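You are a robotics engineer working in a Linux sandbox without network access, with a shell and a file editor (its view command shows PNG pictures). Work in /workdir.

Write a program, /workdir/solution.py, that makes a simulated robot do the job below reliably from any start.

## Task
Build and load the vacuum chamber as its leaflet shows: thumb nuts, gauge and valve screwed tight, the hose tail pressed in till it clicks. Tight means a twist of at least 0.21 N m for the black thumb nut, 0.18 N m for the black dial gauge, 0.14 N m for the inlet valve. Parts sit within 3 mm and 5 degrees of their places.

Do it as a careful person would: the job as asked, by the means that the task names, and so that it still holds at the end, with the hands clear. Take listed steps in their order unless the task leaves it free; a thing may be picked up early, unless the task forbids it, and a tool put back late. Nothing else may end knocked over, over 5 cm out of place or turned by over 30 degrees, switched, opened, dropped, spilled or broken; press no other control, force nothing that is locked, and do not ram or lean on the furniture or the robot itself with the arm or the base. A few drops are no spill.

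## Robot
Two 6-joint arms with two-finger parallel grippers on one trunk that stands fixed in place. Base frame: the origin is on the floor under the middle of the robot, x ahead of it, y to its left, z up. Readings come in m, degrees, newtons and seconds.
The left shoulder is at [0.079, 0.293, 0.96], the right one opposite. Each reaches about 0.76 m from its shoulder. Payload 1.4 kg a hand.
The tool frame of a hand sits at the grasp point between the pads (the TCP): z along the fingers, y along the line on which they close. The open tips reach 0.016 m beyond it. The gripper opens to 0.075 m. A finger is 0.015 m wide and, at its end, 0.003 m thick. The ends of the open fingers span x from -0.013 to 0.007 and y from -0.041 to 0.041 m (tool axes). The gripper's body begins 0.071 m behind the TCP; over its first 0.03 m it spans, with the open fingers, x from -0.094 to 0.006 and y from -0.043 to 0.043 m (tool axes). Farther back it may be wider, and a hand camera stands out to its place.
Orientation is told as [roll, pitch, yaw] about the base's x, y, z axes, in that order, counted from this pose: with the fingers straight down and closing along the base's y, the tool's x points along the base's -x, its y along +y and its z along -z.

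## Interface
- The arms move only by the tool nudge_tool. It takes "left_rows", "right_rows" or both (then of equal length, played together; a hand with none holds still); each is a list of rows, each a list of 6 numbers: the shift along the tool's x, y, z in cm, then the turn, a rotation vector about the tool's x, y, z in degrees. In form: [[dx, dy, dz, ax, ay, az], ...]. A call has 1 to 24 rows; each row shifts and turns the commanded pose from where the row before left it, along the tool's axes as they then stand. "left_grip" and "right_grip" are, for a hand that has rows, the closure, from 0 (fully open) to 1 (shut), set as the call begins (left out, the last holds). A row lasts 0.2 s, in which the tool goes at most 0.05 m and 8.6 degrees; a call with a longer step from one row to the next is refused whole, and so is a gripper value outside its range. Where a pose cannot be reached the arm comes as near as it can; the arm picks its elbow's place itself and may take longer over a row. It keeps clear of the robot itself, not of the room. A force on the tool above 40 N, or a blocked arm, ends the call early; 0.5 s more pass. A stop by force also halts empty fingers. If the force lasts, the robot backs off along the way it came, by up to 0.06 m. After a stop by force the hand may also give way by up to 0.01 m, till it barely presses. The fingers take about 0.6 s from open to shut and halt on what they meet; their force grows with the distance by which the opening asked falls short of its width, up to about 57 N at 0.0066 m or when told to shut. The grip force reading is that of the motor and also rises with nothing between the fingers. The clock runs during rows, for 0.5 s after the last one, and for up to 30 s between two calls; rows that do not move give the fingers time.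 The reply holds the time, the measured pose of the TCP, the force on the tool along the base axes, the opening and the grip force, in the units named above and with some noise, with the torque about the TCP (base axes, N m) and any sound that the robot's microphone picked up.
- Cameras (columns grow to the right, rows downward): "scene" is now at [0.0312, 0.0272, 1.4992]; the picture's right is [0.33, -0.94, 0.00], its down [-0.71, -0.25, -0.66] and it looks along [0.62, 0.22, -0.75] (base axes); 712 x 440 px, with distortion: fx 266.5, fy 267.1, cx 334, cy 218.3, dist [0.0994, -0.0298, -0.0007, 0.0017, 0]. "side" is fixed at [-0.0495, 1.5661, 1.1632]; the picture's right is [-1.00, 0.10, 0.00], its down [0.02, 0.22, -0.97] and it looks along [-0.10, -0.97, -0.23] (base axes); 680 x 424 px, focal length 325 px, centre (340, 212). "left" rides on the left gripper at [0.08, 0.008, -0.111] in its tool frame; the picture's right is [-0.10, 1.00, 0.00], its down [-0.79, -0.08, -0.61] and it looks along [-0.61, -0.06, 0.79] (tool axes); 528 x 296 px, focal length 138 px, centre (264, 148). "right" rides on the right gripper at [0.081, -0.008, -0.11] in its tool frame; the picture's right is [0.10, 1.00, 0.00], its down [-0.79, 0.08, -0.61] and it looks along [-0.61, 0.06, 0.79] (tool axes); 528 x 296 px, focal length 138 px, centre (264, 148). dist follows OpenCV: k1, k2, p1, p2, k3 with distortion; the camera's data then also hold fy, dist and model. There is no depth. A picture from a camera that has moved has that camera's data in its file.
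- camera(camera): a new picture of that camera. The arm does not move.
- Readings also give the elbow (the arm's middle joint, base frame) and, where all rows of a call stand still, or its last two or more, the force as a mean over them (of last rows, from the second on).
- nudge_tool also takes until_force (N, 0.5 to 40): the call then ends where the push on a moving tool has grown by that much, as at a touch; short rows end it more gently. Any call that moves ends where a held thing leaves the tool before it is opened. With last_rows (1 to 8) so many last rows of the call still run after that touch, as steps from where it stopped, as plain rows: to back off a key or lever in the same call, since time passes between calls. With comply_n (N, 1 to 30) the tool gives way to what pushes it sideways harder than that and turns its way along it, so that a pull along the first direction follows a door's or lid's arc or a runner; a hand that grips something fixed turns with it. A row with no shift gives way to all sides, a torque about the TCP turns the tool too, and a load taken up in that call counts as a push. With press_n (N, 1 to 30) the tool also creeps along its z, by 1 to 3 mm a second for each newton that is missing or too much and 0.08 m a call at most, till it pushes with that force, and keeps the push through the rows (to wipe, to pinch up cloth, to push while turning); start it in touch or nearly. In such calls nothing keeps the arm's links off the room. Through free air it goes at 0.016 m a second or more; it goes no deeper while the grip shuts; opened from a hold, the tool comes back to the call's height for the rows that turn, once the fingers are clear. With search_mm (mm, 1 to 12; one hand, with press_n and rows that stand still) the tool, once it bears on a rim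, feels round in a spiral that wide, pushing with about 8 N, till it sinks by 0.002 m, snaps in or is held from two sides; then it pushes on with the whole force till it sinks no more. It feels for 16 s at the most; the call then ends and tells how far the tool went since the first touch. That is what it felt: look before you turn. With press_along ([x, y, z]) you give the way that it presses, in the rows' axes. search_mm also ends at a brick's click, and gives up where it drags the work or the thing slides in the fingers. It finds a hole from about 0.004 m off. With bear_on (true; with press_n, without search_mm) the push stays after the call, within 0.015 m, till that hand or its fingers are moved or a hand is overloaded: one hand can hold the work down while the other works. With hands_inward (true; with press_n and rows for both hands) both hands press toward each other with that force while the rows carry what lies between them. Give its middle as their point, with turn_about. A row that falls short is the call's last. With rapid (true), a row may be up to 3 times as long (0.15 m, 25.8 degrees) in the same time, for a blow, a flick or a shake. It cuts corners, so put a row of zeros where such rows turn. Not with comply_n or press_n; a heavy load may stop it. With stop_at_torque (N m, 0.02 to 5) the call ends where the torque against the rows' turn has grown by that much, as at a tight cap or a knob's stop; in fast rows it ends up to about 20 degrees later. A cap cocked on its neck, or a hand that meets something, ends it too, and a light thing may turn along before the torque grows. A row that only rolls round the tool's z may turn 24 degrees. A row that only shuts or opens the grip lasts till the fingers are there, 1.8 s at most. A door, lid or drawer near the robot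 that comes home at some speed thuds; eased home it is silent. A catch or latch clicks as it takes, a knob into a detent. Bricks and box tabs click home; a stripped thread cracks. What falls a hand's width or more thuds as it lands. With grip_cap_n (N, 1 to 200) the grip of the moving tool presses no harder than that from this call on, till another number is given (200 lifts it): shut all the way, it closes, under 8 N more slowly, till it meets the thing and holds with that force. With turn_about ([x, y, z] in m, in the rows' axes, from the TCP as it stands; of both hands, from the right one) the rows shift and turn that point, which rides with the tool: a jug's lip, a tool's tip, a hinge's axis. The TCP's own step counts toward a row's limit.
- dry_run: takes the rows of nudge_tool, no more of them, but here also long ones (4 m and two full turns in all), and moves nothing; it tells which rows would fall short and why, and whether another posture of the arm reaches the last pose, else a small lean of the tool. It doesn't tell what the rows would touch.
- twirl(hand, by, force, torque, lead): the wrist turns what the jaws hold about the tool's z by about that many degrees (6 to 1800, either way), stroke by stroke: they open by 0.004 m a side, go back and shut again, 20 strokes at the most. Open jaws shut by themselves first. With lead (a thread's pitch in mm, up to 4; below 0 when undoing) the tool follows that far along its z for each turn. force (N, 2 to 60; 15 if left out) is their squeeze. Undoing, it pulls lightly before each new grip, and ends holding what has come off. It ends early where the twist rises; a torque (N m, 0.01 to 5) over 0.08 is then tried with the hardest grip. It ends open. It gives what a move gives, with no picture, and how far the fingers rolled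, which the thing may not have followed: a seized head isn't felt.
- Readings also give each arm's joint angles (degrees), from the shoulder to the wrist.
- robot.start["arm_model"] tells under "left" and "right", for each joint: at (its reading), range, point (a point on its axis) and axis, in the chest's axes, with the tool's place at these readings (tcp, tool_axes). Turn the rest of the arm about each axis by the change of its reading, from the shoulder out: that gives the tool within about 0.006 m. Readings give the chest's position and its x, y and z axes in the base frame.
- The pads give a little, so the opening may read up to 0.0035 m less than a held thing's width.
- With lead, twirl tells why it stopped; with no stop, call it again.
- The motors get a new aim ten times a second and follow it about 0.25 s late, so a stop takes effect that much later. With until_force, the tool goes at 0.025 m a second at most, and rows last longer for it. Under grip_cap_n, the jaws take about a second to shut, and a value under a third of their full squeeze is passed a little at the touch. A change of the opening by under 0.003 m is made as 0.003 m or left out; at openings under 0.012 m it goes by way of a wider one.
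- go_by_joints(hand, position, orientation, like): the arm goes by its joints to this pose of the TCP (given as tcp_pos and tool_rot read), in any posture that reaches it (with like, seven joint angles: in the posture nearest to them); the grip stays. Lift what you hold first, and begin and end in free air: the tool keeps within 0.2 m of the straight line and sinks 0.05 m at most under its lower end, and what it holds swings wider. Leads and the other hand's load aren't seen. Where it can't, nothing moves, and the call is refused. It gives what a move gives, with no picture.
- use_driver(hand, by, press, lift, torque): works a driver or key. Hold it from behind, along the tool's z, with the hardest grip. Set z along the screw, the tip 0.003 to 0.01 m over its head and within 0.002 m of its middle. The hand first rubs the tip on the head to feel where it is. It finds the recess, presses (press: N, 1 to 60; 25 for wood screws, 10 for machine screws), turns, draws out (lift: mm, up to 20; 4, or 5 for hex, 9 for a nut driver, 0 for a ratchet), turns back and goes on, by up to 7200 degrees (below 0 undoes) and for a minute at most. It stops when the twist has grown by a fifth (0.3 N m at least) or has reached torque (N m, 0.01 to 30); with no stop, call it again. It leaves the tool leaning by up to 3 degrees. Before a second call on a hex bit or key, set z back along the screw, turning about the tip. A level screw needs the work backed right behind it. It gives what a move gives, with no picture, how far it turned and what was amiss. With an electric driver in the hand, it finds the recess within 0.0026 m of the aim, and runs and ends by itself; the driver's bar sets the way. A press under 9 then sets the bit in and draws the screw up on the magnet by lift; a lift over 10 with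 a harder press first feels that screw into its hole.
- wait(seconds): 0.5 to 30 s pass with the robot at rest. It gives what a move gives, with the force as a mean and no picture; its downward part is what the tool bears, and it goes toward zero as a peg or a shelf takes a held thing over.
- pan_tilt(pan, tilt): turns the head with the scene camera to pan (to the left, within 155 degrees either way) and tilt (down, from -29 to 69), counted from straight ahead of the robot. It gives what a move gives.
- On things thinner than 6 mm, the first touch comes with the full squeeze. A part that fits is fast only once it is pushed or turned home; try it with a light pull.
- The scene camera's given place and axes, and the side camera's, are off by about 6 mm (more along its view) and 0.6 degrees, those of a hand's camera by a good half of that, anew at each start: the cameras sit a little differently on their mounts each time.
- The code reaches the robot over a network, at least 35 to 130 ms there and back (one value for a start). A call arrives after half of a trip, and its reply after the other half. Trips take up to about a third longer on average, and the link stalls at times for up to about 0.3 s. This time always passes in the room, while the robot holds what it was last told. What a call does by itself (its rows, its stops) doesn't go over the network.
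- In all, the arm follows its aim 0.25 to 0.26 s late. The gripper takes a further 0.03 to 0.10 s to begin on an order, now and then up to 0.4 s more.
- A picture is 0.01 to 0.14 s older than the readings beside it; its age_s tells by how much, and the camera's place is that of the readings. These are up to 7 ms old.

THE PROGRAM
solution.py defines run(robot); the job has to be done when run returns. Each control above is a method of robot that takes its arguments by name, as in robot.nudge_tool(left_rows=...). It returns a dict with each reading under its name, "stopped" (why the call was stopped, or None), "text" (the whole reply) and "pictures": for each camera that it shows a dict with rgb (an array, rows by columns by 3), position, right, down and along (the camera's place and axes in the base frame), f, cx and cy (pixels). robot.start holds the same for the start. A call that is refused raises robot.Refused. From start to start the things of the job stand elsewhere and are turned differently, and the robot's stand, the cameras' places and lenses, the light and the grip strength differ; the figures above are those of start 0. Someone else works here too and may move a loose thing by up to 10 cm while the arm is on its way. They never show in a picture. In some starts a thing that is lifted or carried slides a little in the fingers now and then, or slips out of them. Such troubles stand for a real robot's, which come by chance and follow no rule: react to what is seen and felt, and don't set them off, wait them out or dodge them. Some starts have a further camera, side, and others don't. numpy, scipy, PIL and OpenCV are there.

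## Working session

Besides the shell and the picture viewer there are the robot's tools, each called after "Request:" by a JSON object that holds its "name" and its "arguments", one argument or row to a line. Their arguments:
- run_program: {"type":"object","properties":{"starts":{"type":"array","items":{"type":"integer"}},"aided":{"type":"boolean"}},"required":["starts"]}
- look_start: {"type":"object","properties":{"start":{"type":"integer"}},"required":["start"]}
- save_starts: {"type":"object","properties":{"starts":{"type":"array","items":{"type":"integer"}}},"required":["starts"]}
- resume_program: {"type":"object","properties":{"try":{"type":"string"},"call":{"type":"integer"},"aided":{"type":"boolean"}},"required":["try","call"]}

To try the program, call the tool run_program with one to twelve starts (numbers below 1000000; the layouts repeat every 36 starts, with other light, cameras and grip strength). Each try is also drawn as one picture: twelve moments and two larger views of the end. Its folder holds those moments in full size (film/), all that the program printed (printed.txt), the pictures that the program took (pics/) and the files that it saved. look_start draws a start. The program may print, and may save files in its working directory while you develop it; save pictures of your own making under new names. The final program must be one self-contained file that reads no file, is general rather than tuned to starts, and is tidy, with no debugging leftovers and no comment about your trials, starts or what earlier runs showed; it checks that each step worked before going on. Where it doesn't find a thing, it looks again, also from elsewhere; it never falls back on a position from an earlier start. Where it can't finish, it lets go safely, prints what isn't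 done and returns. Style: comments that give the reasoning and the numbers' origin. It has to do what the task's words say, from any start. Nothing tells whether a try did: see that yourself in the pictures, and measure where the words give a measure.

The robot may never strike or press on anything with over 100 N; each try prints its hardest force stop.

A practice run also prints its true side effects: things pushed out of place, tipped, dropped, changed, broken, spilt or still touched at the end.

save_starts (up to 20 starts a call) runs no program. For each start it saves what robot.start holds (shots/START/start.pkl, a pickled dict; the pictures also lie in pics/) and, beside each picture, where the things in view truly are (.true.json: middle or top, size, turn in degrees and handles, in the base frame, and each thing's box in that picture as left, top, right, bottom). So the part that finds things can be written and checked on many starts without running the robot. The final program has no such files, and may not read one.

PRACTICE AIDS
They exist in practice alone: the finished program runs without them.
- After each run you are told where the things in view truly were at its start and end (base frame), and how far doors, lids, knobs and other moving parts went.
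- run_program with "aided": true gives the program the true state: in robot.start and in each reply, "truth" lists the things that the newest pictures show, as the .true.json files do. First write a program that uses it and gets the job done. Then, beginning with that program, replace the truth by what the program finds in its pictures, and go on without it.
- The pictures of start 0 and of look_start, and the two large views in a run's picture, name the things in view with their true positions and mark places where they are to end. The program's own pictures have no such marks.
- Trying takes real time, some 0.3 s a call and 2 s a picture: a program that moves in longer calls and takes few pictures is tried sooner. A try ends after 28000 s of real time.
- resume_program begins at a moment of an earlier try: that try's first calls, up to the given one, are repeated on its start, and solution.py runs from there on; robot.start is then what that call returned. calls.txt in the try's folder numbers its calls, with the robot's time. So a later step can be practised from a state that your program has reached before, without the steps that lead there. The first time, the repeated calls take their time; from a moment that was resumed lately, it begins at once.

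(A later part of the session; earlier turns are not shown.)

```bash
cd /workdir; cat src/l_arranging.py src/m_screwing.py
```

```text
# ---------------------------------------------------------------------------
# Arranging the table. The arms can circle a screw only within about 0.52 m of their
# shoulders, so the base is drawn near first, and parts in its way are set aside.
# ---------------------------------------------------------------------------

BASE_RADIUS = 88 * MM
DRAG_RISE, DRAG_ROOM = 40 * MM, 5 * MM  # the fingers' way down to the spigot, and their room beside it
BOTHER = {"nut": 1.0, "cradle": 1.0, "sinker": 1.0, "tube": 3.0}  # of setting a part aside; the rest stay put


def segment_distance(points, start, ends):
    """The least level distance of any of the points from each way from `start` to one of `ends`."""
    ways, points = (ends - start)[:, None, :2], (points - start)[:, :2]
    share = np.clip(np.sum(points * ways, -1) / (np.sum(ways * ways, -1) + 1e-12), 0, 1)
    return norm(points - share[..., None] * ways).min(1)


class Arranging(Handling):
    def free_spots(self, thing, arms, reserved):
        """Places on the table for a part, roomy and handy for these arms, best first."""
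        size = norm(thing.size) / 2 + 15 * MM if toppled(thing.T) else norm(thing.corners[:, :2]).max()
        spots = grid(np.arange(self.front + size + 0.01, 0.68, 0.01), np.arange(-0.3, self.left_end - size, 0.01), TABLE)
        room = np.min([t.shadow_distance(spots) - 0.2 * t.bounds[1][2]
                       for t in self.standing([thing]) + reserved], 0) - size
        cost = (0.02 / np.clip(room, 1e-6, 0.05)) ** 2 + norm(spots - thing.T[:3, 3]) / 0.25
        cost += np.max([(np.abs(reach_to(arm, spots) - 0.38) / 0.17) ** 3 for arm in arms], 0)
        return (spot for _, spot in cheapest(spots, np.where(room > 6 * MM, cost, np.inf), 0.04))

    def put_down(self, arm, T):
        way = upright_ways(arm, T @ inverse(arm.in_hand), LIFT)
        self.make_room(arm, way)
        self.go(arm, way[-1], 0.02)
        arm.move(arm.hover(arm.in_hand, T, 8 * MM))
        arm.swing_to(arm.in_hand[:3, 3], T[2, 3] + 3 * MM)
        arm.dip(arm.in_hand[:3, 3], T[2, 3] - 4 * MM)
        self.let_go(arm, shifted(T, (arm.part - T)[:3, 3] * [1, 1, 0]), LIFT + 10 * MM, SIDE_ROOM)

    def lay_by(self, arm):
        """Put the held part down wherever this grip allows."""
        thing = arm.held
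        for spot, rest in itertools.product(itertools.islice(self.free_spots(thing, [arm], []), 8), thing.rests()):
            end = thing.laid_out(rest, spot, every=True), LIFT, SIDE_ROOM, self.standing()
            plan = best_plan([arm], thing, [end], [arm.grasp])
            if plan.arm:
                return self.put_down(arm, plan.poses[0])
        raise Failed(f"no free place for the {thing.kind}")

    def set_aside(self, thing, reserved=(), onward=()):
        """Move a loose part to a free place, from where it is easy to take on to the `onward` end.

        A toppled part is righted on the way; failing that, it is laid so that it can be righted next.
        """
        here, moves, rests = self.on_table(thing), [], thing.rests()
        arm = best_plan(self.arms, thing, [here]).arm
        if not arm:
            raise Failed(f"neither hand can take the {thing.kind}")
        arms = [arm] + [best_plan(self.arms, thing, [end]).arm or arm for end in onward]
        own = int(np.argmax([max(rest[2] @ T[2, :3] for T in thing.alike(thing.T)) for rest in rests]))
        rests = rests[own if thing.kind in STEMMED else 0:own + 1]
        for spot in itertools.islice(self.free_spots(thing, arms, list(reserved)), 8):
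            for rank, rest in enumerate(rests):
                better = [T for other in rests[:rank] for T in thing.laid_out(other, spot, every=True)]
                ends = [(better, LIFT, SIDE_ROOM, self.standing([thing]))] if better else onward
                for T in thing.laid_out(rest, spot):
                    there = self.on_table(thing, T)
                    plan = best_plan([arm], thing, [here, there])
                    if plan.arm:
                        moves.append((plan.cost + best_plan(self.arms, thing, [there, *ends]).cost + 10 * rank, plan))
            cost, plan = min(moves, key=lambda move: move[0], default=(np.inf, None))
            if cost < np.inf:
                note("ASIDE", thing.kind, arm.side, plan.cost, cost, plan.grip.lean / DEG, fmt(thing.T), fmt(plan.poses[1]))  #dev
                self.take(plan, thing)
                self.put_down(arm, plan.poses[1])
                return self.locate(thing) if plan.grip.rough else None  # it may have settled otherwise
        raise Failed(f"no free place for the {thing.kind}")

    def in_the_way(self, thing, sites):
        """Whether the base would come too near a thing on its way to each site."""
        start = self.one("base").T[:3, 3]
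        gap = segment_distance(apply(thing.T, thing.corners), start, np.vstack([start, sites])) - BASE_RADIUS
        return gap[1:] < min(12 * MM, gap[0] - 1 * MM)

    def sites(self):
        """Places for the base with their costs, the cheapest first."""
        base = self.one("base")
        start = base.T[:3, 3]
        sites = np.vstack([start, grid(np.arange(self.front + 0.095, 0.6, 0.01), np.arange(-0.02, 0.22, 0.01), TABLE)])
        rods = sites[:, None] - start + apply(base.T, np.insert(RODS, 2, 0, axis=1) * MM)
        left, right = (reach_to(arm, rods) for arm in self.arms)
        # One arm has to circle each rod; the right one has to reach the middle with the tray's parts.
        cost = (np.maximum(np.minimum(left, right).max(1) - 0.47, 0) / 0.035) ** 2
        cost += (np.maximum(right.mean(1) - 0.53, 0) / 0.045) ** 2
        drag = 1 + norm(sites - start) / 0.15
        for thing in self.standing([base]):
            drag[self.in_the_way(thing, sites)] += BOTHER.get(thing.kind, np.inf)
        return cheapest(sites, cost + np.r_[0, drag[1:]], 0.025)

    def base_way(self, site):
        base = self.one("base")
        return [Thing("base", shifted(base.T, share * (site - base.T[:3, 3]))) for share in np.linspace(0, 1, 6)]

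    def movable(self):
        """The parts that may be set aside; the nuts last, since they find room anywhere."""
        return sorted((t for t in self.things if t.kind in BOTHER), key=lambda t: (t.kind == "nut", t.T[0, 3]))

    def homeless(self, site):
        """How many parts in the base's way would find no free place."""
        trial, count = copy.copy(self), 0
        trial.things = [copy.copy(thing) for thing in self.things]
        for thing in trial.movable():
            if trial.in_the_way(thing, site):
                spot = next(trial.free_spots(thing, [self.nearer_arm(thing)], self.base_way(site)), None)
                thing.T, count = (thing.T, count + 1) if spot is None else (flat(*spot), count)
        return count

    def clear_way(self, site):
        """Set aside what lies in the base's way, and what would be hard to take once the chamber stands at the site."""
        base, reserved = self.one("base"), self.base_way(site)
        chamber = Thing("chamber", flat(*site), [Round(86, (0, ROD_TOP))])
        for thing in self.movable():
            now, then = (best_plan(self.arms, thing, [(*self.on_table(thing)[:3], around_it)]).cost
                         for around_it in (self.standing(), self.standing([base]) + [reserved[-1], chamber]))
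            if self.in_the_way(thing, site) or (then > now + 3 and list(self.free_spots(thing, self.arms, reserved))):
                self.persist(thing, lambda: self.set_aside(thing, reserved))

    def drag_plan(self, site):
        base = self.one("base")
        way, grips, stages = site - base.T[:3, 3], grips_for("base"), self.base_way(site)
        things = [t for t in self.standing([base]) if not self.in_the_way(t, site)]
        for grip in grips:  # a pull that misses the middle twists the grip
            miss = norm(np.cross(unit(way), base.T[:3, :3] @ grip.T[:3, 3] * [1, 1, 0]))
            grip.cost = (grip.cost + miss / 0.025) * len(stages) / 2
        return best_plan(self.arms, base, [([t.T], DRAG_RISE, DRAG_ROOM, things + [t]) for t in stages], grips)

    def drag_base(self, site):
        """Slide the base by the wall of its spigot; it is too heavy to lift, and moves at about 15 N."""
        base, plan = self.one("base"), self.drag_plan(site)
        if not plan.arm:
            raise Failed("no way to draw the base near")
        note("DRAG", plan.arm.side, plan.cost, plan.grip.lean / DEG, (site - base.T[:3, 3]) * 1000, base.T[:3, :3] @ plan.grip.T[:3, 3] * 1000)  #dev
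        self.reach_for(plan, base, DRAG_RISE, DRAG_ROOM)
        self.close_on(plan.arm, base, plan.grip)
        try:
            self.pull(plan.arm, base, site - base.T[:3, 3])
        finally:
            plan.arm.rest(3)
            plan.arm.grip(plan.grip.width + 2 * DRAG_ROOM)
            plan.arm.rise(DRAG_RISE)
        self.find_again(base, plan.arm)

    def pull(self, arm, thing, way):
        """Go `way` in short stretches; the force is raised while the hand lags, and eased while it leads."""
        start, in_hand = arm.tool, inverse(arm.tool) @ thing.T
        middle, count = apply(in_hand, 20 * MM * EZ), int(norm(way) / 0.015) + 1
        last, push = np.zeros(6), np.r_[13 * unit(way), 0, 0, 0]
        for k in range(count):
            here, there = (shifted(start, way * share / count) for share in (k, k + 1))
            arm.follow(arm.timed(arm.line(there, here), 0.004), push=[last, push], at=middle)
            self.set_pose(thing, arm.tool @ in_hand)
            lag, twist = apply(there, middle) - apply(arm.tool, middle), turn_vector(there @ inverse(arm.tool))[2]
            note("    pull", push, lag * 1000, twist / DEG, arm.opening * 1000)  #dev
            last, push = push, push + np.r_[250 * lag[:2], 0, 0, 0, 5 * twist]
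            if norm(push[:2]) > 28 or arm.opening < 1 * MM:
                raise Failed(f"the {thing.kind} does not follow the hand")

    def measure_base(self):
        """Fit the base anew from both hands: all that follows is measured against it."""
        base, views = self.one("base"), []
        for arm in self.arms:
            out = unit((base.T[:3, 3] - arm.chain.root) * [1, 1, 0])
            axes = hand_axes(np.arctan2(out[1], out[0]), 35 * DEG)
            q = arm.chain.solve(pose(axes, base.T[:3, 3] - 0.07 * out + 0.21 * EZ))
            if arm.room(q) > 2 * DEG:
                self.make_room(arm, q[None])
                self.go(arm, q)
                views.append(self.look(arm))
        fit = self.fit(views, base, (6, 6, 1, 0.3, 0.3, 3), reaches=(5, 4, 3, 2, 1.5, 1.5))
        note("BASE", fmt(base.T), fmt(fit.T), fit.match)  #dev
        if fit.match < 0.35:
            raise Missing(base)
        self.set_pose(base, fit.T)


# ---------------------------------------------------------------------------
# Screwing and pressing. With the fingers upright the arms hardly reach the lid, so the
# hand stays leaned and circles the screw's axis, stroke by stroke.
# ---------------------------------------------------------------------------

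TURNS = np.arange(-270, 271, 5) * DEG  # of the hand about a screw, counted from facing away from the shoulder
QUICK, SLOW = 16 * DEG, 7.5 * DEG  # per row
# N m. Turning freely, the joints' friction reads 0 to 0.11; so a reading this much over "tight" proves it.
SURE_TWIST, AIMED_TWIST = 0.16, 0.20
TWIST_PER_TURN = 0.007 / DEG  # on its seat, a screw's twist grows by a little less than this


class Thread:
    """How a kind of part is screwed: the twist that makes it tight (N m), pitch and way from where the thread
    takes it to just over its seat (mm), its pinch, the opening to swing back with (mm), the squeeze to run it
    down with (N), and the turn after which its faces repeat (degrees; 0 for round)."""

    def __init__(self, tight, pitch, way, pinch, opening, squeeze, faces=0):
        self.tight, self.pinch, self.squeeze, self.faces = tight, pinch, squeeze, faces * DEG
        self.pitch, self.way, self.opening = pitch * MM / (2 * np.pi), way * MM, opening * MM


THREADS = {"nut": Thread(0.21, 1.25, 7.1, (30, 4, 15), 52, 16),
           "valve": Thread(0.14, 1.3, 3.5, (19, 32, 43.7), 42, 16),
           "gauge": Thread(0.18, 1.3, 3.5, (22, 36, 52), 74, 16, 90)}
BEAR_DOWN = pushing(-EZ, -EZ)


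class Crank:
    """One arm's grip on an upright screw, and the range of turns that it can hold it at."""

    def __init__(self, arm, at, grip, space, opening):
        self.arm, self.grip, self.at, self.lead, self.squeeze = arm, grip, at.copy(), np.zeros(3), 0
        out = at[:2] - arm.chain.root[:2]
        angles = np.arctan2(out[1], out[0]) + TURNS - yaw_of(grip.T @ pose(FINGERS_DOWN))
        q = np.stack([self.joints(angles), self.joints(angles, LIFT * EZ)])
        able = arm.room(q).min(0) > 5 * DEG
        able[able] = space.clearance(q[0, able], opening) > 2 * MM
        runs = [list(run) for good, run in itertools.groupby(range(len(angles)), lambda k: able[k]) if good]
        run = max(runs, key=lambda run: len(run) - 0.01 * abs(TURNS[run].mean()), default=[0])
        self.low, self.high = angles[run[0]], angles[run[-1]]
        self.span = self.high - self.low

    def joints(self, angles, shift=0.0):
        poses = np.tile(np.eye(4), (len(angles), 1, 1))
        poses[:, :3, :3], poses[:, :3, 3] = about(2, np.asarray(angles)), self.at + shift
        return self.arm.chain.solve(poses @ self.grip.T)

    @property
    def angle(self):
        middle = (self.low + self.high) / 2
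        return middle + wrapped(yaw_of(self.arm.tool @ inverse(self.grip.T)) - middle)

    @property
    def point(self):
        return inverse(self.grip.T)[:3, 3]

    @property
    def off_axis(self):
        return apply(self.arm.tool, self.point) - self.at

    def swing(self, to, shift, step, **options):
        """Circle the axis to an angle, `step` a row, and end `shift` from it."""
        count = int(max(abs(to - self.angle) / step, norm(shift - self.off_axis) / (4 * MM))) + 2
        speed = np.minimum(np.minimum(np.arange(count) + 1, count - np.arange(count)), 2.0)
        share = np.cumsum(speed) / speed.sum()
        path = self.joints(self.angle + share * (to - self.angle), self.off_axis + np.outer(share, shift - self.off_axis))
        if np.isnan(path).any():
            raise Failed(f"out of the {self.arm.side} arm's reach")
        self.arm.follow(path, at=self.point, rapid=True, **options)

    def swing_back(self, to, opening):
        """With open fingers. Each swing ends off the axis by much the same, so the next one is led by that."""
        self.arm.set_opening(opening)
        self.swing(to, self.lead, QUICK, wait=True)
        self.lead, self.squeeze = np.clip(self.lead - 0.6 * self.off_axis, -5 * MM, 5 * MM), 0
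        self.centre(to)

    def centre(self, angle):
        lead = np.zeros(3)
        for _ in range(5):
            note("     off", self.off_axis * 1000, (self.angle - angle) / DEG)  #dev
            if norm(self.off_axis[:2]) > 4.5 * MM:
                self.swing(angle, lead, SLOW)
                lead = lead - 0.6 * self.off_axis
            elif abs(self.off_axis[2]) > 4 * MM:
                self.arm.swing_to(self.point, self.at[2])
            else:
                return
        raise Failed(f"the {self.arm.side} hand does not get round the screw")


class Screwing(Arranging):
    def best_crank(self, thing):
        thread, things = THREADS[thing.kind], self.standing([thing])
        cranks = [Crank(arm, thing.T[:3, 3], Grip((0, 0), 90 * DEG, lean, *thread.pinch), Space(arm, things), thread.opening)
                  for arm in self.arms for lean in LEANS[1:]]
        crank = max(cranks, key=lambda crank: min(crank.span, 200 * DEG) - abs(crank.grip.lean - 20 * DEG))
        if crank.span < max(thread.faces + 10 * DEG, 25 * DEG):
            raise Failed(f"neither hand can turn the {thing.kind}")
        return crank

    def start_angle(self, crank, thing):
        """The farthest back that the fingers can take a screw."""
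        faces = THREADS[thing.kind].faces
        return crank.high - ((crank.high - yaw_of(thing.T)) % faces if faces else 0)

    def take_up(self, thing):
        """Bring the open fingers of the better hand round a screw."""
        crank, thread = self.best_crank(thing), THREADS[thing.kind]
        arm, angles = crank.arm, np.linspace(crank.low, crank.high, 7)
        note("CRANK", thing.kind, arm.side, crank.span / DEG, crank.grip.lean / DEG)  #dev
        self.make_room(arm, np.vstack([crank.joints(angles), crank.joints(angles, LIFT * EZ)]))
        arm.set_opening(thread.opening)
        self.go(arm, crank.joints([self.start_angle(crank, thing)], LIFT * EZ)[0])
        view = self.look(arm)
        correction = self.anchored(view, self.one("base"))
        yaws = np.arange(-24, 25, 8) * DEG if thread.faces else [0]
        fit = max((self.fit([view], thing, (0.5, 0.5, 2, 0.5, 0.5, 5), thing.T @ flat(yaw=yaw)) for yaw in yaws),
                  key=lambda fit: fit.match - 0.3 * abs(yaw_of(fit.T @ inverse(thing.T))))
        note("  screw", (fit.T[:3, 3] - thing.T[:3, 3]) * 1000, turn_vector(fit.T @ inverse(thing.T)) / DEG, fit.match, fit.seen)  #dev
        if fit.match > 0.25 * thing.plainness:  # else the grip will tell whether it is there
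            thing.T = flat(*thing.T[:3, 3], yaw_of(fit.T))
        crank.at = apply(inverse(correction), thing.T[:3, 3])
        crank.swing(self.start_angle(crank, thing), np.zeros(3), SLOW)
        crank.centre(self.start_angle(crank, thing))
        return crank

    def turn_by(self, crank, thing, angle, squeeze, step):
        """Turn a screw in by up to this angle, with a new grip if need be; returns the twist read at the end."""
        thread, arm = THREADS[thing.kind], crank.arm
        if crank.angle - crank.low < min(angle, 20 * DEG):
            crank.swing_back(self.start_angle(crank, thing), thread.opening)
        start, closing = crank.angle, squeeze != crank.squeeze
        angle, crank.squeeze = min(angle, start - crank.low), squeeze
        sink = np.clip(thing.slack, 0, thread.pitch * angle)
        if closing and not arm.at_ease:
            arm.rest()
        arm.set_opening(0)
        try:
            crank.swing(start - angle, crank.off_axis * [1, 1, 0] - sink * EZ, step, push=BEAR_DOWN, wait=closing,
                        hold=2 if step == SLOW else 0, grip_cap_n=squeeze)
        finally:
            thing.T = lifted(thing.T, -sink) @ flat(yaw=crank.angle - start)
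            thing.slack -= thread.pitch * (start - crank.angle)
            crank.at[2] -= sink
        note("   turned", thing.kind, (thread.way - thing.slack) / thread.pitch / DEG, "lag", (angle - start + crank.angle) / DEG, "Mz", arm.reading("moment")[2], "F", arm.reading("contact_force"), "off", crank.off_axis * 1000, arm.opening * 1000)  #dev
        if arm.opening < crank.grip.width - 5 * MM or norm(crank.off_axis[:2]) > 12 * MM:
            raise Failed(f"the fingers have slipped off the {thing.kind}")
        if thread.faces:  # its faces lie against the pads
            thing.T = nearest_turn(flat(*thing.T[:3, 3], crank.angle), thing.T, round(2 * np.pi / thread.faces))
        return arm.reading("moment")[2]

    def screw(self, thing, tighten=True):
        """Run a screw down with a grip that would slip before the thread strips, then tighten it in short steps.

        Returns how far it was turned.
        """
        thread, crank, slack = THREADS[thing.kind], self.take_up(thing), thing.slack
        while thing.slack > thread.pitch * 20 * DEG:
            self.turn_by(crank, thing, thing.slack / thread.pitch, thread.squeeze, QUICK)
        while tighten:
            if thing.slack < -6 * MM:
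                raise Failed(f"the {thing.kind} turns without getting tight")
            angle = np.clip((thread.tight + AIMED_TWIST - thing.twist) / TWIST_PER_TURN, 8 * DEG, 50 * DEG)
            thing.twist = self.turn_by(crank, thing, angle, FULL_SQUEEZE, SLOW)
            tighten = thing.twist < thread.tight + SURE_TWIST
        crank.arm.rest()
        crank.arm.grip(thread.opening)
        crank.arm.rise(LIFT)
        return (slack - thing.slack) / thread.pitch

    def press_home(self, tail):
        """Press the hose tail, which stands in the valve, harder and harder till it clicks."""
        poses, *rest = self.on_table(tail)
        grips = [Grip((0, 0), 0, lean, 8, 13.5, 30) for lean in LEANS]
        plan = best_plan(self.arms, tail, [(self.random.permutation(poses)[:12], *rest)], grips)  # each try differs
        if not plan.arm:
            raise Failed("neither hand can press the hose tail")
        arm, point = plan.arm, self.reach_for(plan, tail, side_room=6 * MM)[:3, 3]
        self.close_on(arm, tail, plan.grip)
        read, clicked = arm.read(), self.link.heard()
        for force in range(14, 51, 6):
            arm.bear(read, point, -force * EZ)
            clicked = self.link.heard("click", "snap")
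            note("   press", force, (arm.chain.tool(arm.read()) - arm.chain.tool(read))[:3, 3] * 1000, arm.reading("contact_force"), arm.opening * 1000)  #dev
            if clicked or norm(arm.reading("contact_force")) > 32:  # the robot stops at 40 N
                break
        arm.bear(read, point, 0 * EZ)
        fast = clicked or self.stands_pull(arm, tail)
        arm.rest()
        arm.grip(20 * MM)
        arm.rise(LIFT + 10 * MM)
        if not fast:
            raise Failed("the hose tail does not click in")

    def stands_pull(self, arm, tail):
        """Pull with so light a grip that the fingers slide up a tail that is fast; a loose one comes along."""
        other = self.other(arm)
        eyes = [arm] + [other] * self.watch(other, apply(tail.T, tail.corners), arm.tool @ arm.mount)
        arm.rest()
        arm.grip(16 * MM)
        arm.grip(0, grip_cap_n=2)
        arm.rise(8 * MM)
        views = [self.look(hand) for hand in eyes]
        for view in views:
            self.anchored(view, self.one("base"))
        home = self.one("valve").T @ pose(at=VALVE_TOP * MM * EZ)
        fit = max((self.fit(views, tail, (1, 1, 1, 2, 2, 1), lifted(home, by * MM), (2, 1.5, 1.5)) for by in range(0, 15, 2)),
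                  key=lambda fit: fit.match)
        note("   pulled", (fit.T - home)[:3, 3] * 1000, fit.match)  #dev
        return fit.T[2, 3] - home[2, 3] < 2 * MM
```

```bash
cd /workdir; cat src/n_job.py dev/tail.py dev/full.py build.py
```

```text
# ---------------------------------------------------------------------------
# The job, in the leaflet's order.
# ---------------------------------------------------------------------------

ORDER = (["black gasket", "cradle"] + ["blank"] * 3 + ["sinker", "tube", "red gasket", "lid"] + ["washer"] * 3
         + ["nut"] * 3 + ["ring"] * 2 + ["valve", "gauge", "tail"])
TAIL_CATCH = 2.5 * MM  # over its seat, the hose tail stands on its catch


class Job(Screwing):
    def seat_for(self, kind):
        """The next seat for a part of this kind, on what has been built so far."""
        base, done = self.one("base"), sum(thing.fitted for thing in self.all(kind))
        if kind == "blank":  # the far pocket first: the hand then has no blank to reach over
            cradle = self.one("cradle")
            taken = [blank.T[:3, 3] for blank in self.all(kind) if blank.fitted]
            pockets = {x: apply(cradle.T, x * MM * EX) for x in POCKETS}
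            x = max((x for x, at in pockets.items() if all(norm(at - other) > 12 * MM for other in taken)),
                    key=lambda x: reach_to(self.arms[1], pockets[x]))
            return Seat(cradle, (x, 0, 4), entry=16, rise=100, play=0.55, lever=10)
        if kind in ("washer", "nut"):
            rod = Thing("rod", base.T @ pose(at=np.r_[RODS[2 - done], ROD_TOP] * MM))
            down, drop = (23, 4.5) if kind == "washer" else (21, 9.5)
            return Seat(rod, (0, 0, -down), entry=down, rise=45, play=0.45, drop=drop)
        if kind in ("ring", *PORTS):
            port = Thing("port", self.one("lid").T @ pose(at=np.r_[PORTS.get(kind) or [*PORTS.values()][done], 16] * MM))
            if kind == "ring":
                return Seat(port, (0, 0, -1.3), entry=3.3, rise=30, play=1, drop=3.3)
            return Seat(port, (0, 0, 2.7 if kind == "valve" else 2.1), entry=11, rise=35, play=0.5, drop=5)
        if kind == "red gasket":
            return Seat(self.one("tube"), (0, 0, 104), entry=6, rise=50, play=1)
        if kind == "tail":
            return Seat(self.one("valve"), (0, 0, VALVE_TOP), entry=12, rise=35, play=0.5, drop=4.5)
        return {"black gasket": Seat(base, (0, 0, FLOOR), entry=13.6, rise=160, play=2, drop=15.5),
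                "cradle": Seat(base, (0, 0, FLOOR), entry=8, rise=40, play=1, lever=35),
                "sinker": Seat(base, (0, 0, 90.8), entry=6, rise=30, play=1, lever=30),
                "tube": Seat(base, (0, 0, 16.8), entry=9.5, rise=155, play=2.2),
                "lid": Seat(base, (0, 0, 131), entry=29, rise=45, play=0.5, lever=74)}[kind]

    # ----- mishaps

    def persist(self, thing, action, attempts=9):
        """Do something with a part; after a mishap, put things right and try again."""
        mishap = None
        for attempt in range(attempts):
            try:
                if mishap:
                    self.recover(thing, mishap, thorough=attempt % 2 == 0)
                return action()
            except Failed as failure:
                note("FAILED", failure)  #dev
                checkpoint(self, "failed " + thing.kind)  #dev
                mishap = failure
        raise mishap

    def withdraw(self, arm):
        """Open a hand that has lost its part, and lift the hand clear of the work."""
        arm.realign()
        arm.rest()
        if arm.held and not arm.holds:
            arm.held.T, arm.held = arm.part, None
        if not arm.held and arm.closure == 1:
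            arm.grip(arm.opening + 10 * MM)
        middles, radii = arm_balls(arm, arm.q, arm.opening)
        over = norm((middles - self.one("base").T[:3, 3])[:, :2]) < BASE_RADIUS
        lack = np.max(TABLE + np.where(over, ROD_TOP + 20, 50) * MM - middles[:, 2] + radii)
        if lack > 0 or Space(arm, self.standing()).clearance(arm.q, arm.opening) < 10 * MM:
            arm.rise(max(lack, LIFT))

    def recover(self, thing, mishap, thorough):
        for arm in self.arms:
            self.withdraw(arm)
        arm = self.holder(thing)
        if isinstance(mishap, Missing):
            self.locate(mishap.thing)
        elif not arm and (thorough or not thing.fitted):
            self.locate(thing)
        elif arm and thorough and thing.kind in ("blank", *PAINT):  # for a new grip
            self.lay_by(arm)

    def holder(self, thing):
        return next((arm for arm in self.arms if arm.held is thing), None)

    # ----- the steps

    def loading_cost(self, site):
        """How tight it would be between the rods, for the cradle and the blanks, with the base at a site."""
        trial, cost = copy.copy(self), 0
        trial.things = [Thing("base", pose(self.one("base").T[:3, :3], site))]
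        for kind in ORDER[1:5]:
            seat = trial.seat_for(kind)
            part, arm = Thing(kind, seat.place), self.nearer_arm(self.one(kind))
            cost += min(best_plan([arm], part, [trial.in_seat(part, seat)]).cost, 8)
            trial.things.append(part)
            part.fitted = True
        return cost / 2

    def bring_base_near(self):
        base = self.one("base")
        sites = [(cost + self.loading_cost(site) + 20 * self.homeless(site), site)
                 for cost, site in itertools.islice(self.sites(), 12)]
        sites = sorted(sites, key=lambda site: site[0])[:5]
        site = min(sites, key=lambda site: site[0] + np.clip(self.drag_plan(site[1]).cost, 15, 75) / 12)[1]
        note("SITE", site)  #dev
        for _ in range(3):
            self.clear_way(site)
            if norm(site - base.T[:3, 3]) > 15 * MM:
                self.drag_base(site)
        self.measure_base()

    def fetch(self, thing, seat):
        """Take a part with a grip that also suits its seat; where there is none, set it aside first."""
        for _ in range(5):
            plan = best_plan(self.arms, thing, [self.on_table(thing), self.in_seat(thing, seat)])
            if plan.arm and not (thing.kind == "cradle" and plan.grip.width < 5 * MM):  # its thin wall is a poor hold
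                note("PLAN", thing.kind, plan.arm.side, plan.cost, plan.grip.lean / DEG, plan.grip.width * 1000)  #dev
                self.take(plan, thing)
                checkpoint(self, "took " + thing.kind)  #dev
                return plan.arm
            self.set_aside(thing, onward=[self.in_seat(thing, seat)])
        raise Failed(f"no way to bring the {thing.kind} to its place")

    def install(self, thing):
        seat = self.seat_for(thing.kind)
        arm = self.holder(thing) or self.fetch(thing, seat)
        self.carry(arm, seat)
        self.set_in(arm, seat)
        thing.slack = THREADS[thing.kind].way if thing.kind in THREADS else TAIL_CATCH * (thing.kind == "tail")
        self.link.heard()
        self.let_go(arm, seat.facing(lifted(seat.place, thing.slack), arm), max(seat.rise - seat.drop, 0.03), SEAT_ROOM)
        # A washer hardly shows against the lid; that it slid down its rod has to do.
        seen = thing.kind == "washer" or (not self.link.heard("thud") and self.sits(thing, seat.eyes))
        thing.fitted = True
        if not seen:
            self.locate(thing)
        checkpoint(self, "done " + thing.kind)  #dev
        if not thing.fitted:
            raise Failed(f"the {thing.kind} has not stayed in its place")

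    def build_in(self, thing, tighten=True):
        """Bring a part to its place unless it is there, and make it fast; returns how far a screw was turned."""
        if not thing.fitted:
            self.install(thing)
        if thing.kind == "tail":
            self.press_home(thing)
        return self.screw(thing, tighten) if thing.kind in THREADS else 0

    def tighten_nuts(self):
        """Put the last nut on and go round, till each has held its twist since any was turned."""
        nuts, firm = sorted(self.all("nut"), key=lambda nut: nut.fitted), 0
        for nut in itertools.islice(itertools.cycle(nuts), 9):
            firm = 1 if self.persist(nut, lambda: self.build_in(nut)) > 45 * DEG else firm + 1
            if firm == len(nuts):
                return

    def add(self, kind):
        thing, *more = [thing for thing in self.all(kind) if not thing.fitted]
        if kind == "nut" and not more:
            self.tighten_nuts()
        else:  # the first nuts are only run down, so that the lid closes evenly
            self.persist(thing, lambda: self.build_in(thing, tighten=kind != "nut"))

    def steps(self):
        """What is to do, as (its name, the call that does it)."""
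        return [("finding the parts", self.survey), ("base", lambda: self.persist(self.one("base"), self.bring_base_near))
                ] + [(kind, lambda kind=kind: self.add(kind)) for kind in ORDER]

    def finish(self):
        """Put down what a hand still holds, and take both hands clear."""
        for arm in self.arms:
            try:
                if self.all("base"):
                    self.withdraw(arm)
                if arm.held:
                    self.lay_by(arm)
                self.park(arm)
            except Failed as failure:
                print(f"The {arm.side} hand is not clear: {failure}.")


def run(robot):
    job = Job(robot)
    steps = job.steps()
    try:
        while steps:
            steps[0][1]()
            steps.pop(0)
        print("The chamber is built and loaded.")
    except Failed as failure:
        print(f"Stopped: {failure}. Not done: {', '.join(name for name, _ in steps)}.")
    job.finish()
import pickle, time, traceback, base64, zlib, io
np.set_printoptions(precision=2,suppress=True,linewidth=200)
LOG=[]; NOTES=[]; STATE=None; CALLS=[0]; T0=time.time()
def _slim(r):
    r={k:v for k,v in r.items() if k not in('arm_model',) and not (k=='text' and len(LOG)==0)}
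    if r.get('pictures'): r['pictures']={c:{k:v for k,v in p.items() if k!='rgb'} for c,p in r['pictures'].items()}
    return r
def _call(self,name,**arguments):
    if not LOG: LOG.append(dict(name='start',n=CALLS[0],args={},reply=_slim(self.robot.start)))
    try: reply=getattr(self.robot,name)(**arguments)
    except self.robot.Refused as refusal:
        CALLS[0]+=1; note('REFUSED',name,str(refusal)[:200]); raise Failed(f"{name} was refused: {refusal}") from None
    CALLS[0]+=1; LOG.append(dict(name=name,n=CALLS[0],args=arguments,reply=_slim(reply),wall=time.time()-T0))
    extra=[l for l in reply.get('text','').split('\n') if l and not l.startswith(('clock','left_','right_','chest','head','left joints','right joints'))]
    if extra and name!='camera': note('   ~',' | '.join(extra)[:400])
    self.readings.update(reply); self.sounds+=str(reply.get('heard') or ''); return reply
Link.call=_call
def note(*a):
    NOTES.append(f'{CALLS[0]:4d} '+' '.join(f'{x:.2f}' if isinstance(x,float) else str(x) for x in a))
    with open('notes.txt','a') as f: f.write(NOTES[-1]+'\n')
def save_log(): pickle.dump(LOG,open('log.pkl','wb'))
def guarded(f):
    def run(robot):
        try: f(robot)
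        except Exception: note(traceback.format_exc()); print(traceback.format_exc()[-700:])
        finally: note('wall',time.time()-T0,'cpu',time.process_time()); save_log()
    return run
ARM_DEFAULTS={"grasp":None,"corrections":{},"astray":False}
def dump(cell):
    d={k:v for k,v in cell.__dict__.items() if k not in('link','arms','things','survey_views','first_views','all_fits') and isinstance(v,(int,float,str,list,dict,tuple,np.ndarray,type(None)))}
    ix=lambda t: None if t is None else cell.things.index(t)
    return dict(cell=d,n=CALLS[0],readings=_slim(cell.link.readings),things=[{k:v for k,v in t.__dict__.items() if k not in('solids','body','corners','bounds','symmetry','middle','size')} for t in cell.things],
        arms=[{**{k:v for k,v in a.__dict__.items() if k not in('link','chain','as_read','held','grasp')},'root':a.chain.root,'held':ix(a.held),'grasp':getattr(a,'grasp',None) and a.grasp.__dict__} for a in cell.arms])
def checkpoint(cell,label=''):
    pickle.dump(dump(cell),open(f'state_{CALLS[0]}.pkl','wb')); note('CHECKPOINT',label,'wall',round(time.time()-T0),'clock',cell.link.readings.get('clock')); save_log()
def undump(cls,robot,d):
    cell=cls.__new__(cls); cell.__dict__.update(d['cell']); cell.link=Link(robot); cell.link.readings={**d['readings'],**cell.link.readings}; CALLS[0]=d['n']; cell.things=[]; cell.arms=[]; cell.random=np.random.default_rng(0)
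    for t in d['things']: cell.things.append(Thing(t['kind'],t['T'])); cell.things[-1].__dict__.update(t)
    for a in d['arms']:
        a=dict(a); arm=Arm.__new__(Arm); arm.link=cell.link; arm.chain=Chain(a['side']); arm.as_read=Chain(a['side']); arm.chain.root=a.pop('root'); arm.__dict__.update(copy.deepcopy(ARM_DEFAULTS)); arm.__dict__.update(a)
        arm.held=None if a['held'] is None else cell.things[a['held']]
        if a['grasp']: arm.grasp=Grip.__new__(Grip); arm.grasp.__dict__.update(a['grasp'])
        cell.arms.append(arm)
    return cell
def restore(cls,robot):
    return undump(cls,robot,pickle.loads(zlib.decompress(base64.b64decode(STATE)))) if STATE else None
def fmt(T): return f'{np.round(T[:3,3]*1000,1)} yaw {yaw_of(T)/DEG:.1f} tilt {tilt_of(T)/DEG:.1f}'
_run=run; _recover=Job.recover; MISHAPS=[0]
def _rec(self,*a,**k):
    MISHAPS[0]+=1
    if MISHAPS[0]>12 or self.link.readings.get('clock',0)>3600: self.finish(); raise RuntimeError('dev limit')
    return _recover(self,*a,**k)
Job.recover=_rec
def _t(robot):
    _run(robot); LOG.append(dict(name='camera',n=CALLS[0]+1,args=dict(camera='scene'),reply=_slim(robot.camera(camera='scene')),wall=time.time()-T0))
run=guarded(_t)
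"""python build.py [final | dev] [extra.py] [--state file.pkl]"""
import sys, glob, re, base64, zlib
args=sys.argv[1:]; final='final' in args
text=''.join(open(f).read() for f in sorted(glob.glob('/workdir/src/*.py')))
if final:
    text=''.join(l for l in text.splitlines(True) if not l.rstrip().endswith('#dev'))
else:
    text+='\n'+open('/workdir/dev/tail.py').read()
    if '--state' in args:
        text+='\nSTATE=%r\n'%base64.b64encode(zlib.compress(open(args[args.index('--state')+1],'rb').read()))
    for a in args:
        if a.endswith('.py'): text+='\n'+open(a).read()
compile(text,'solution.py','exec'); open('/workdir/solution.py','w').write(text); print(len(text.splitlines()),'lines')
```

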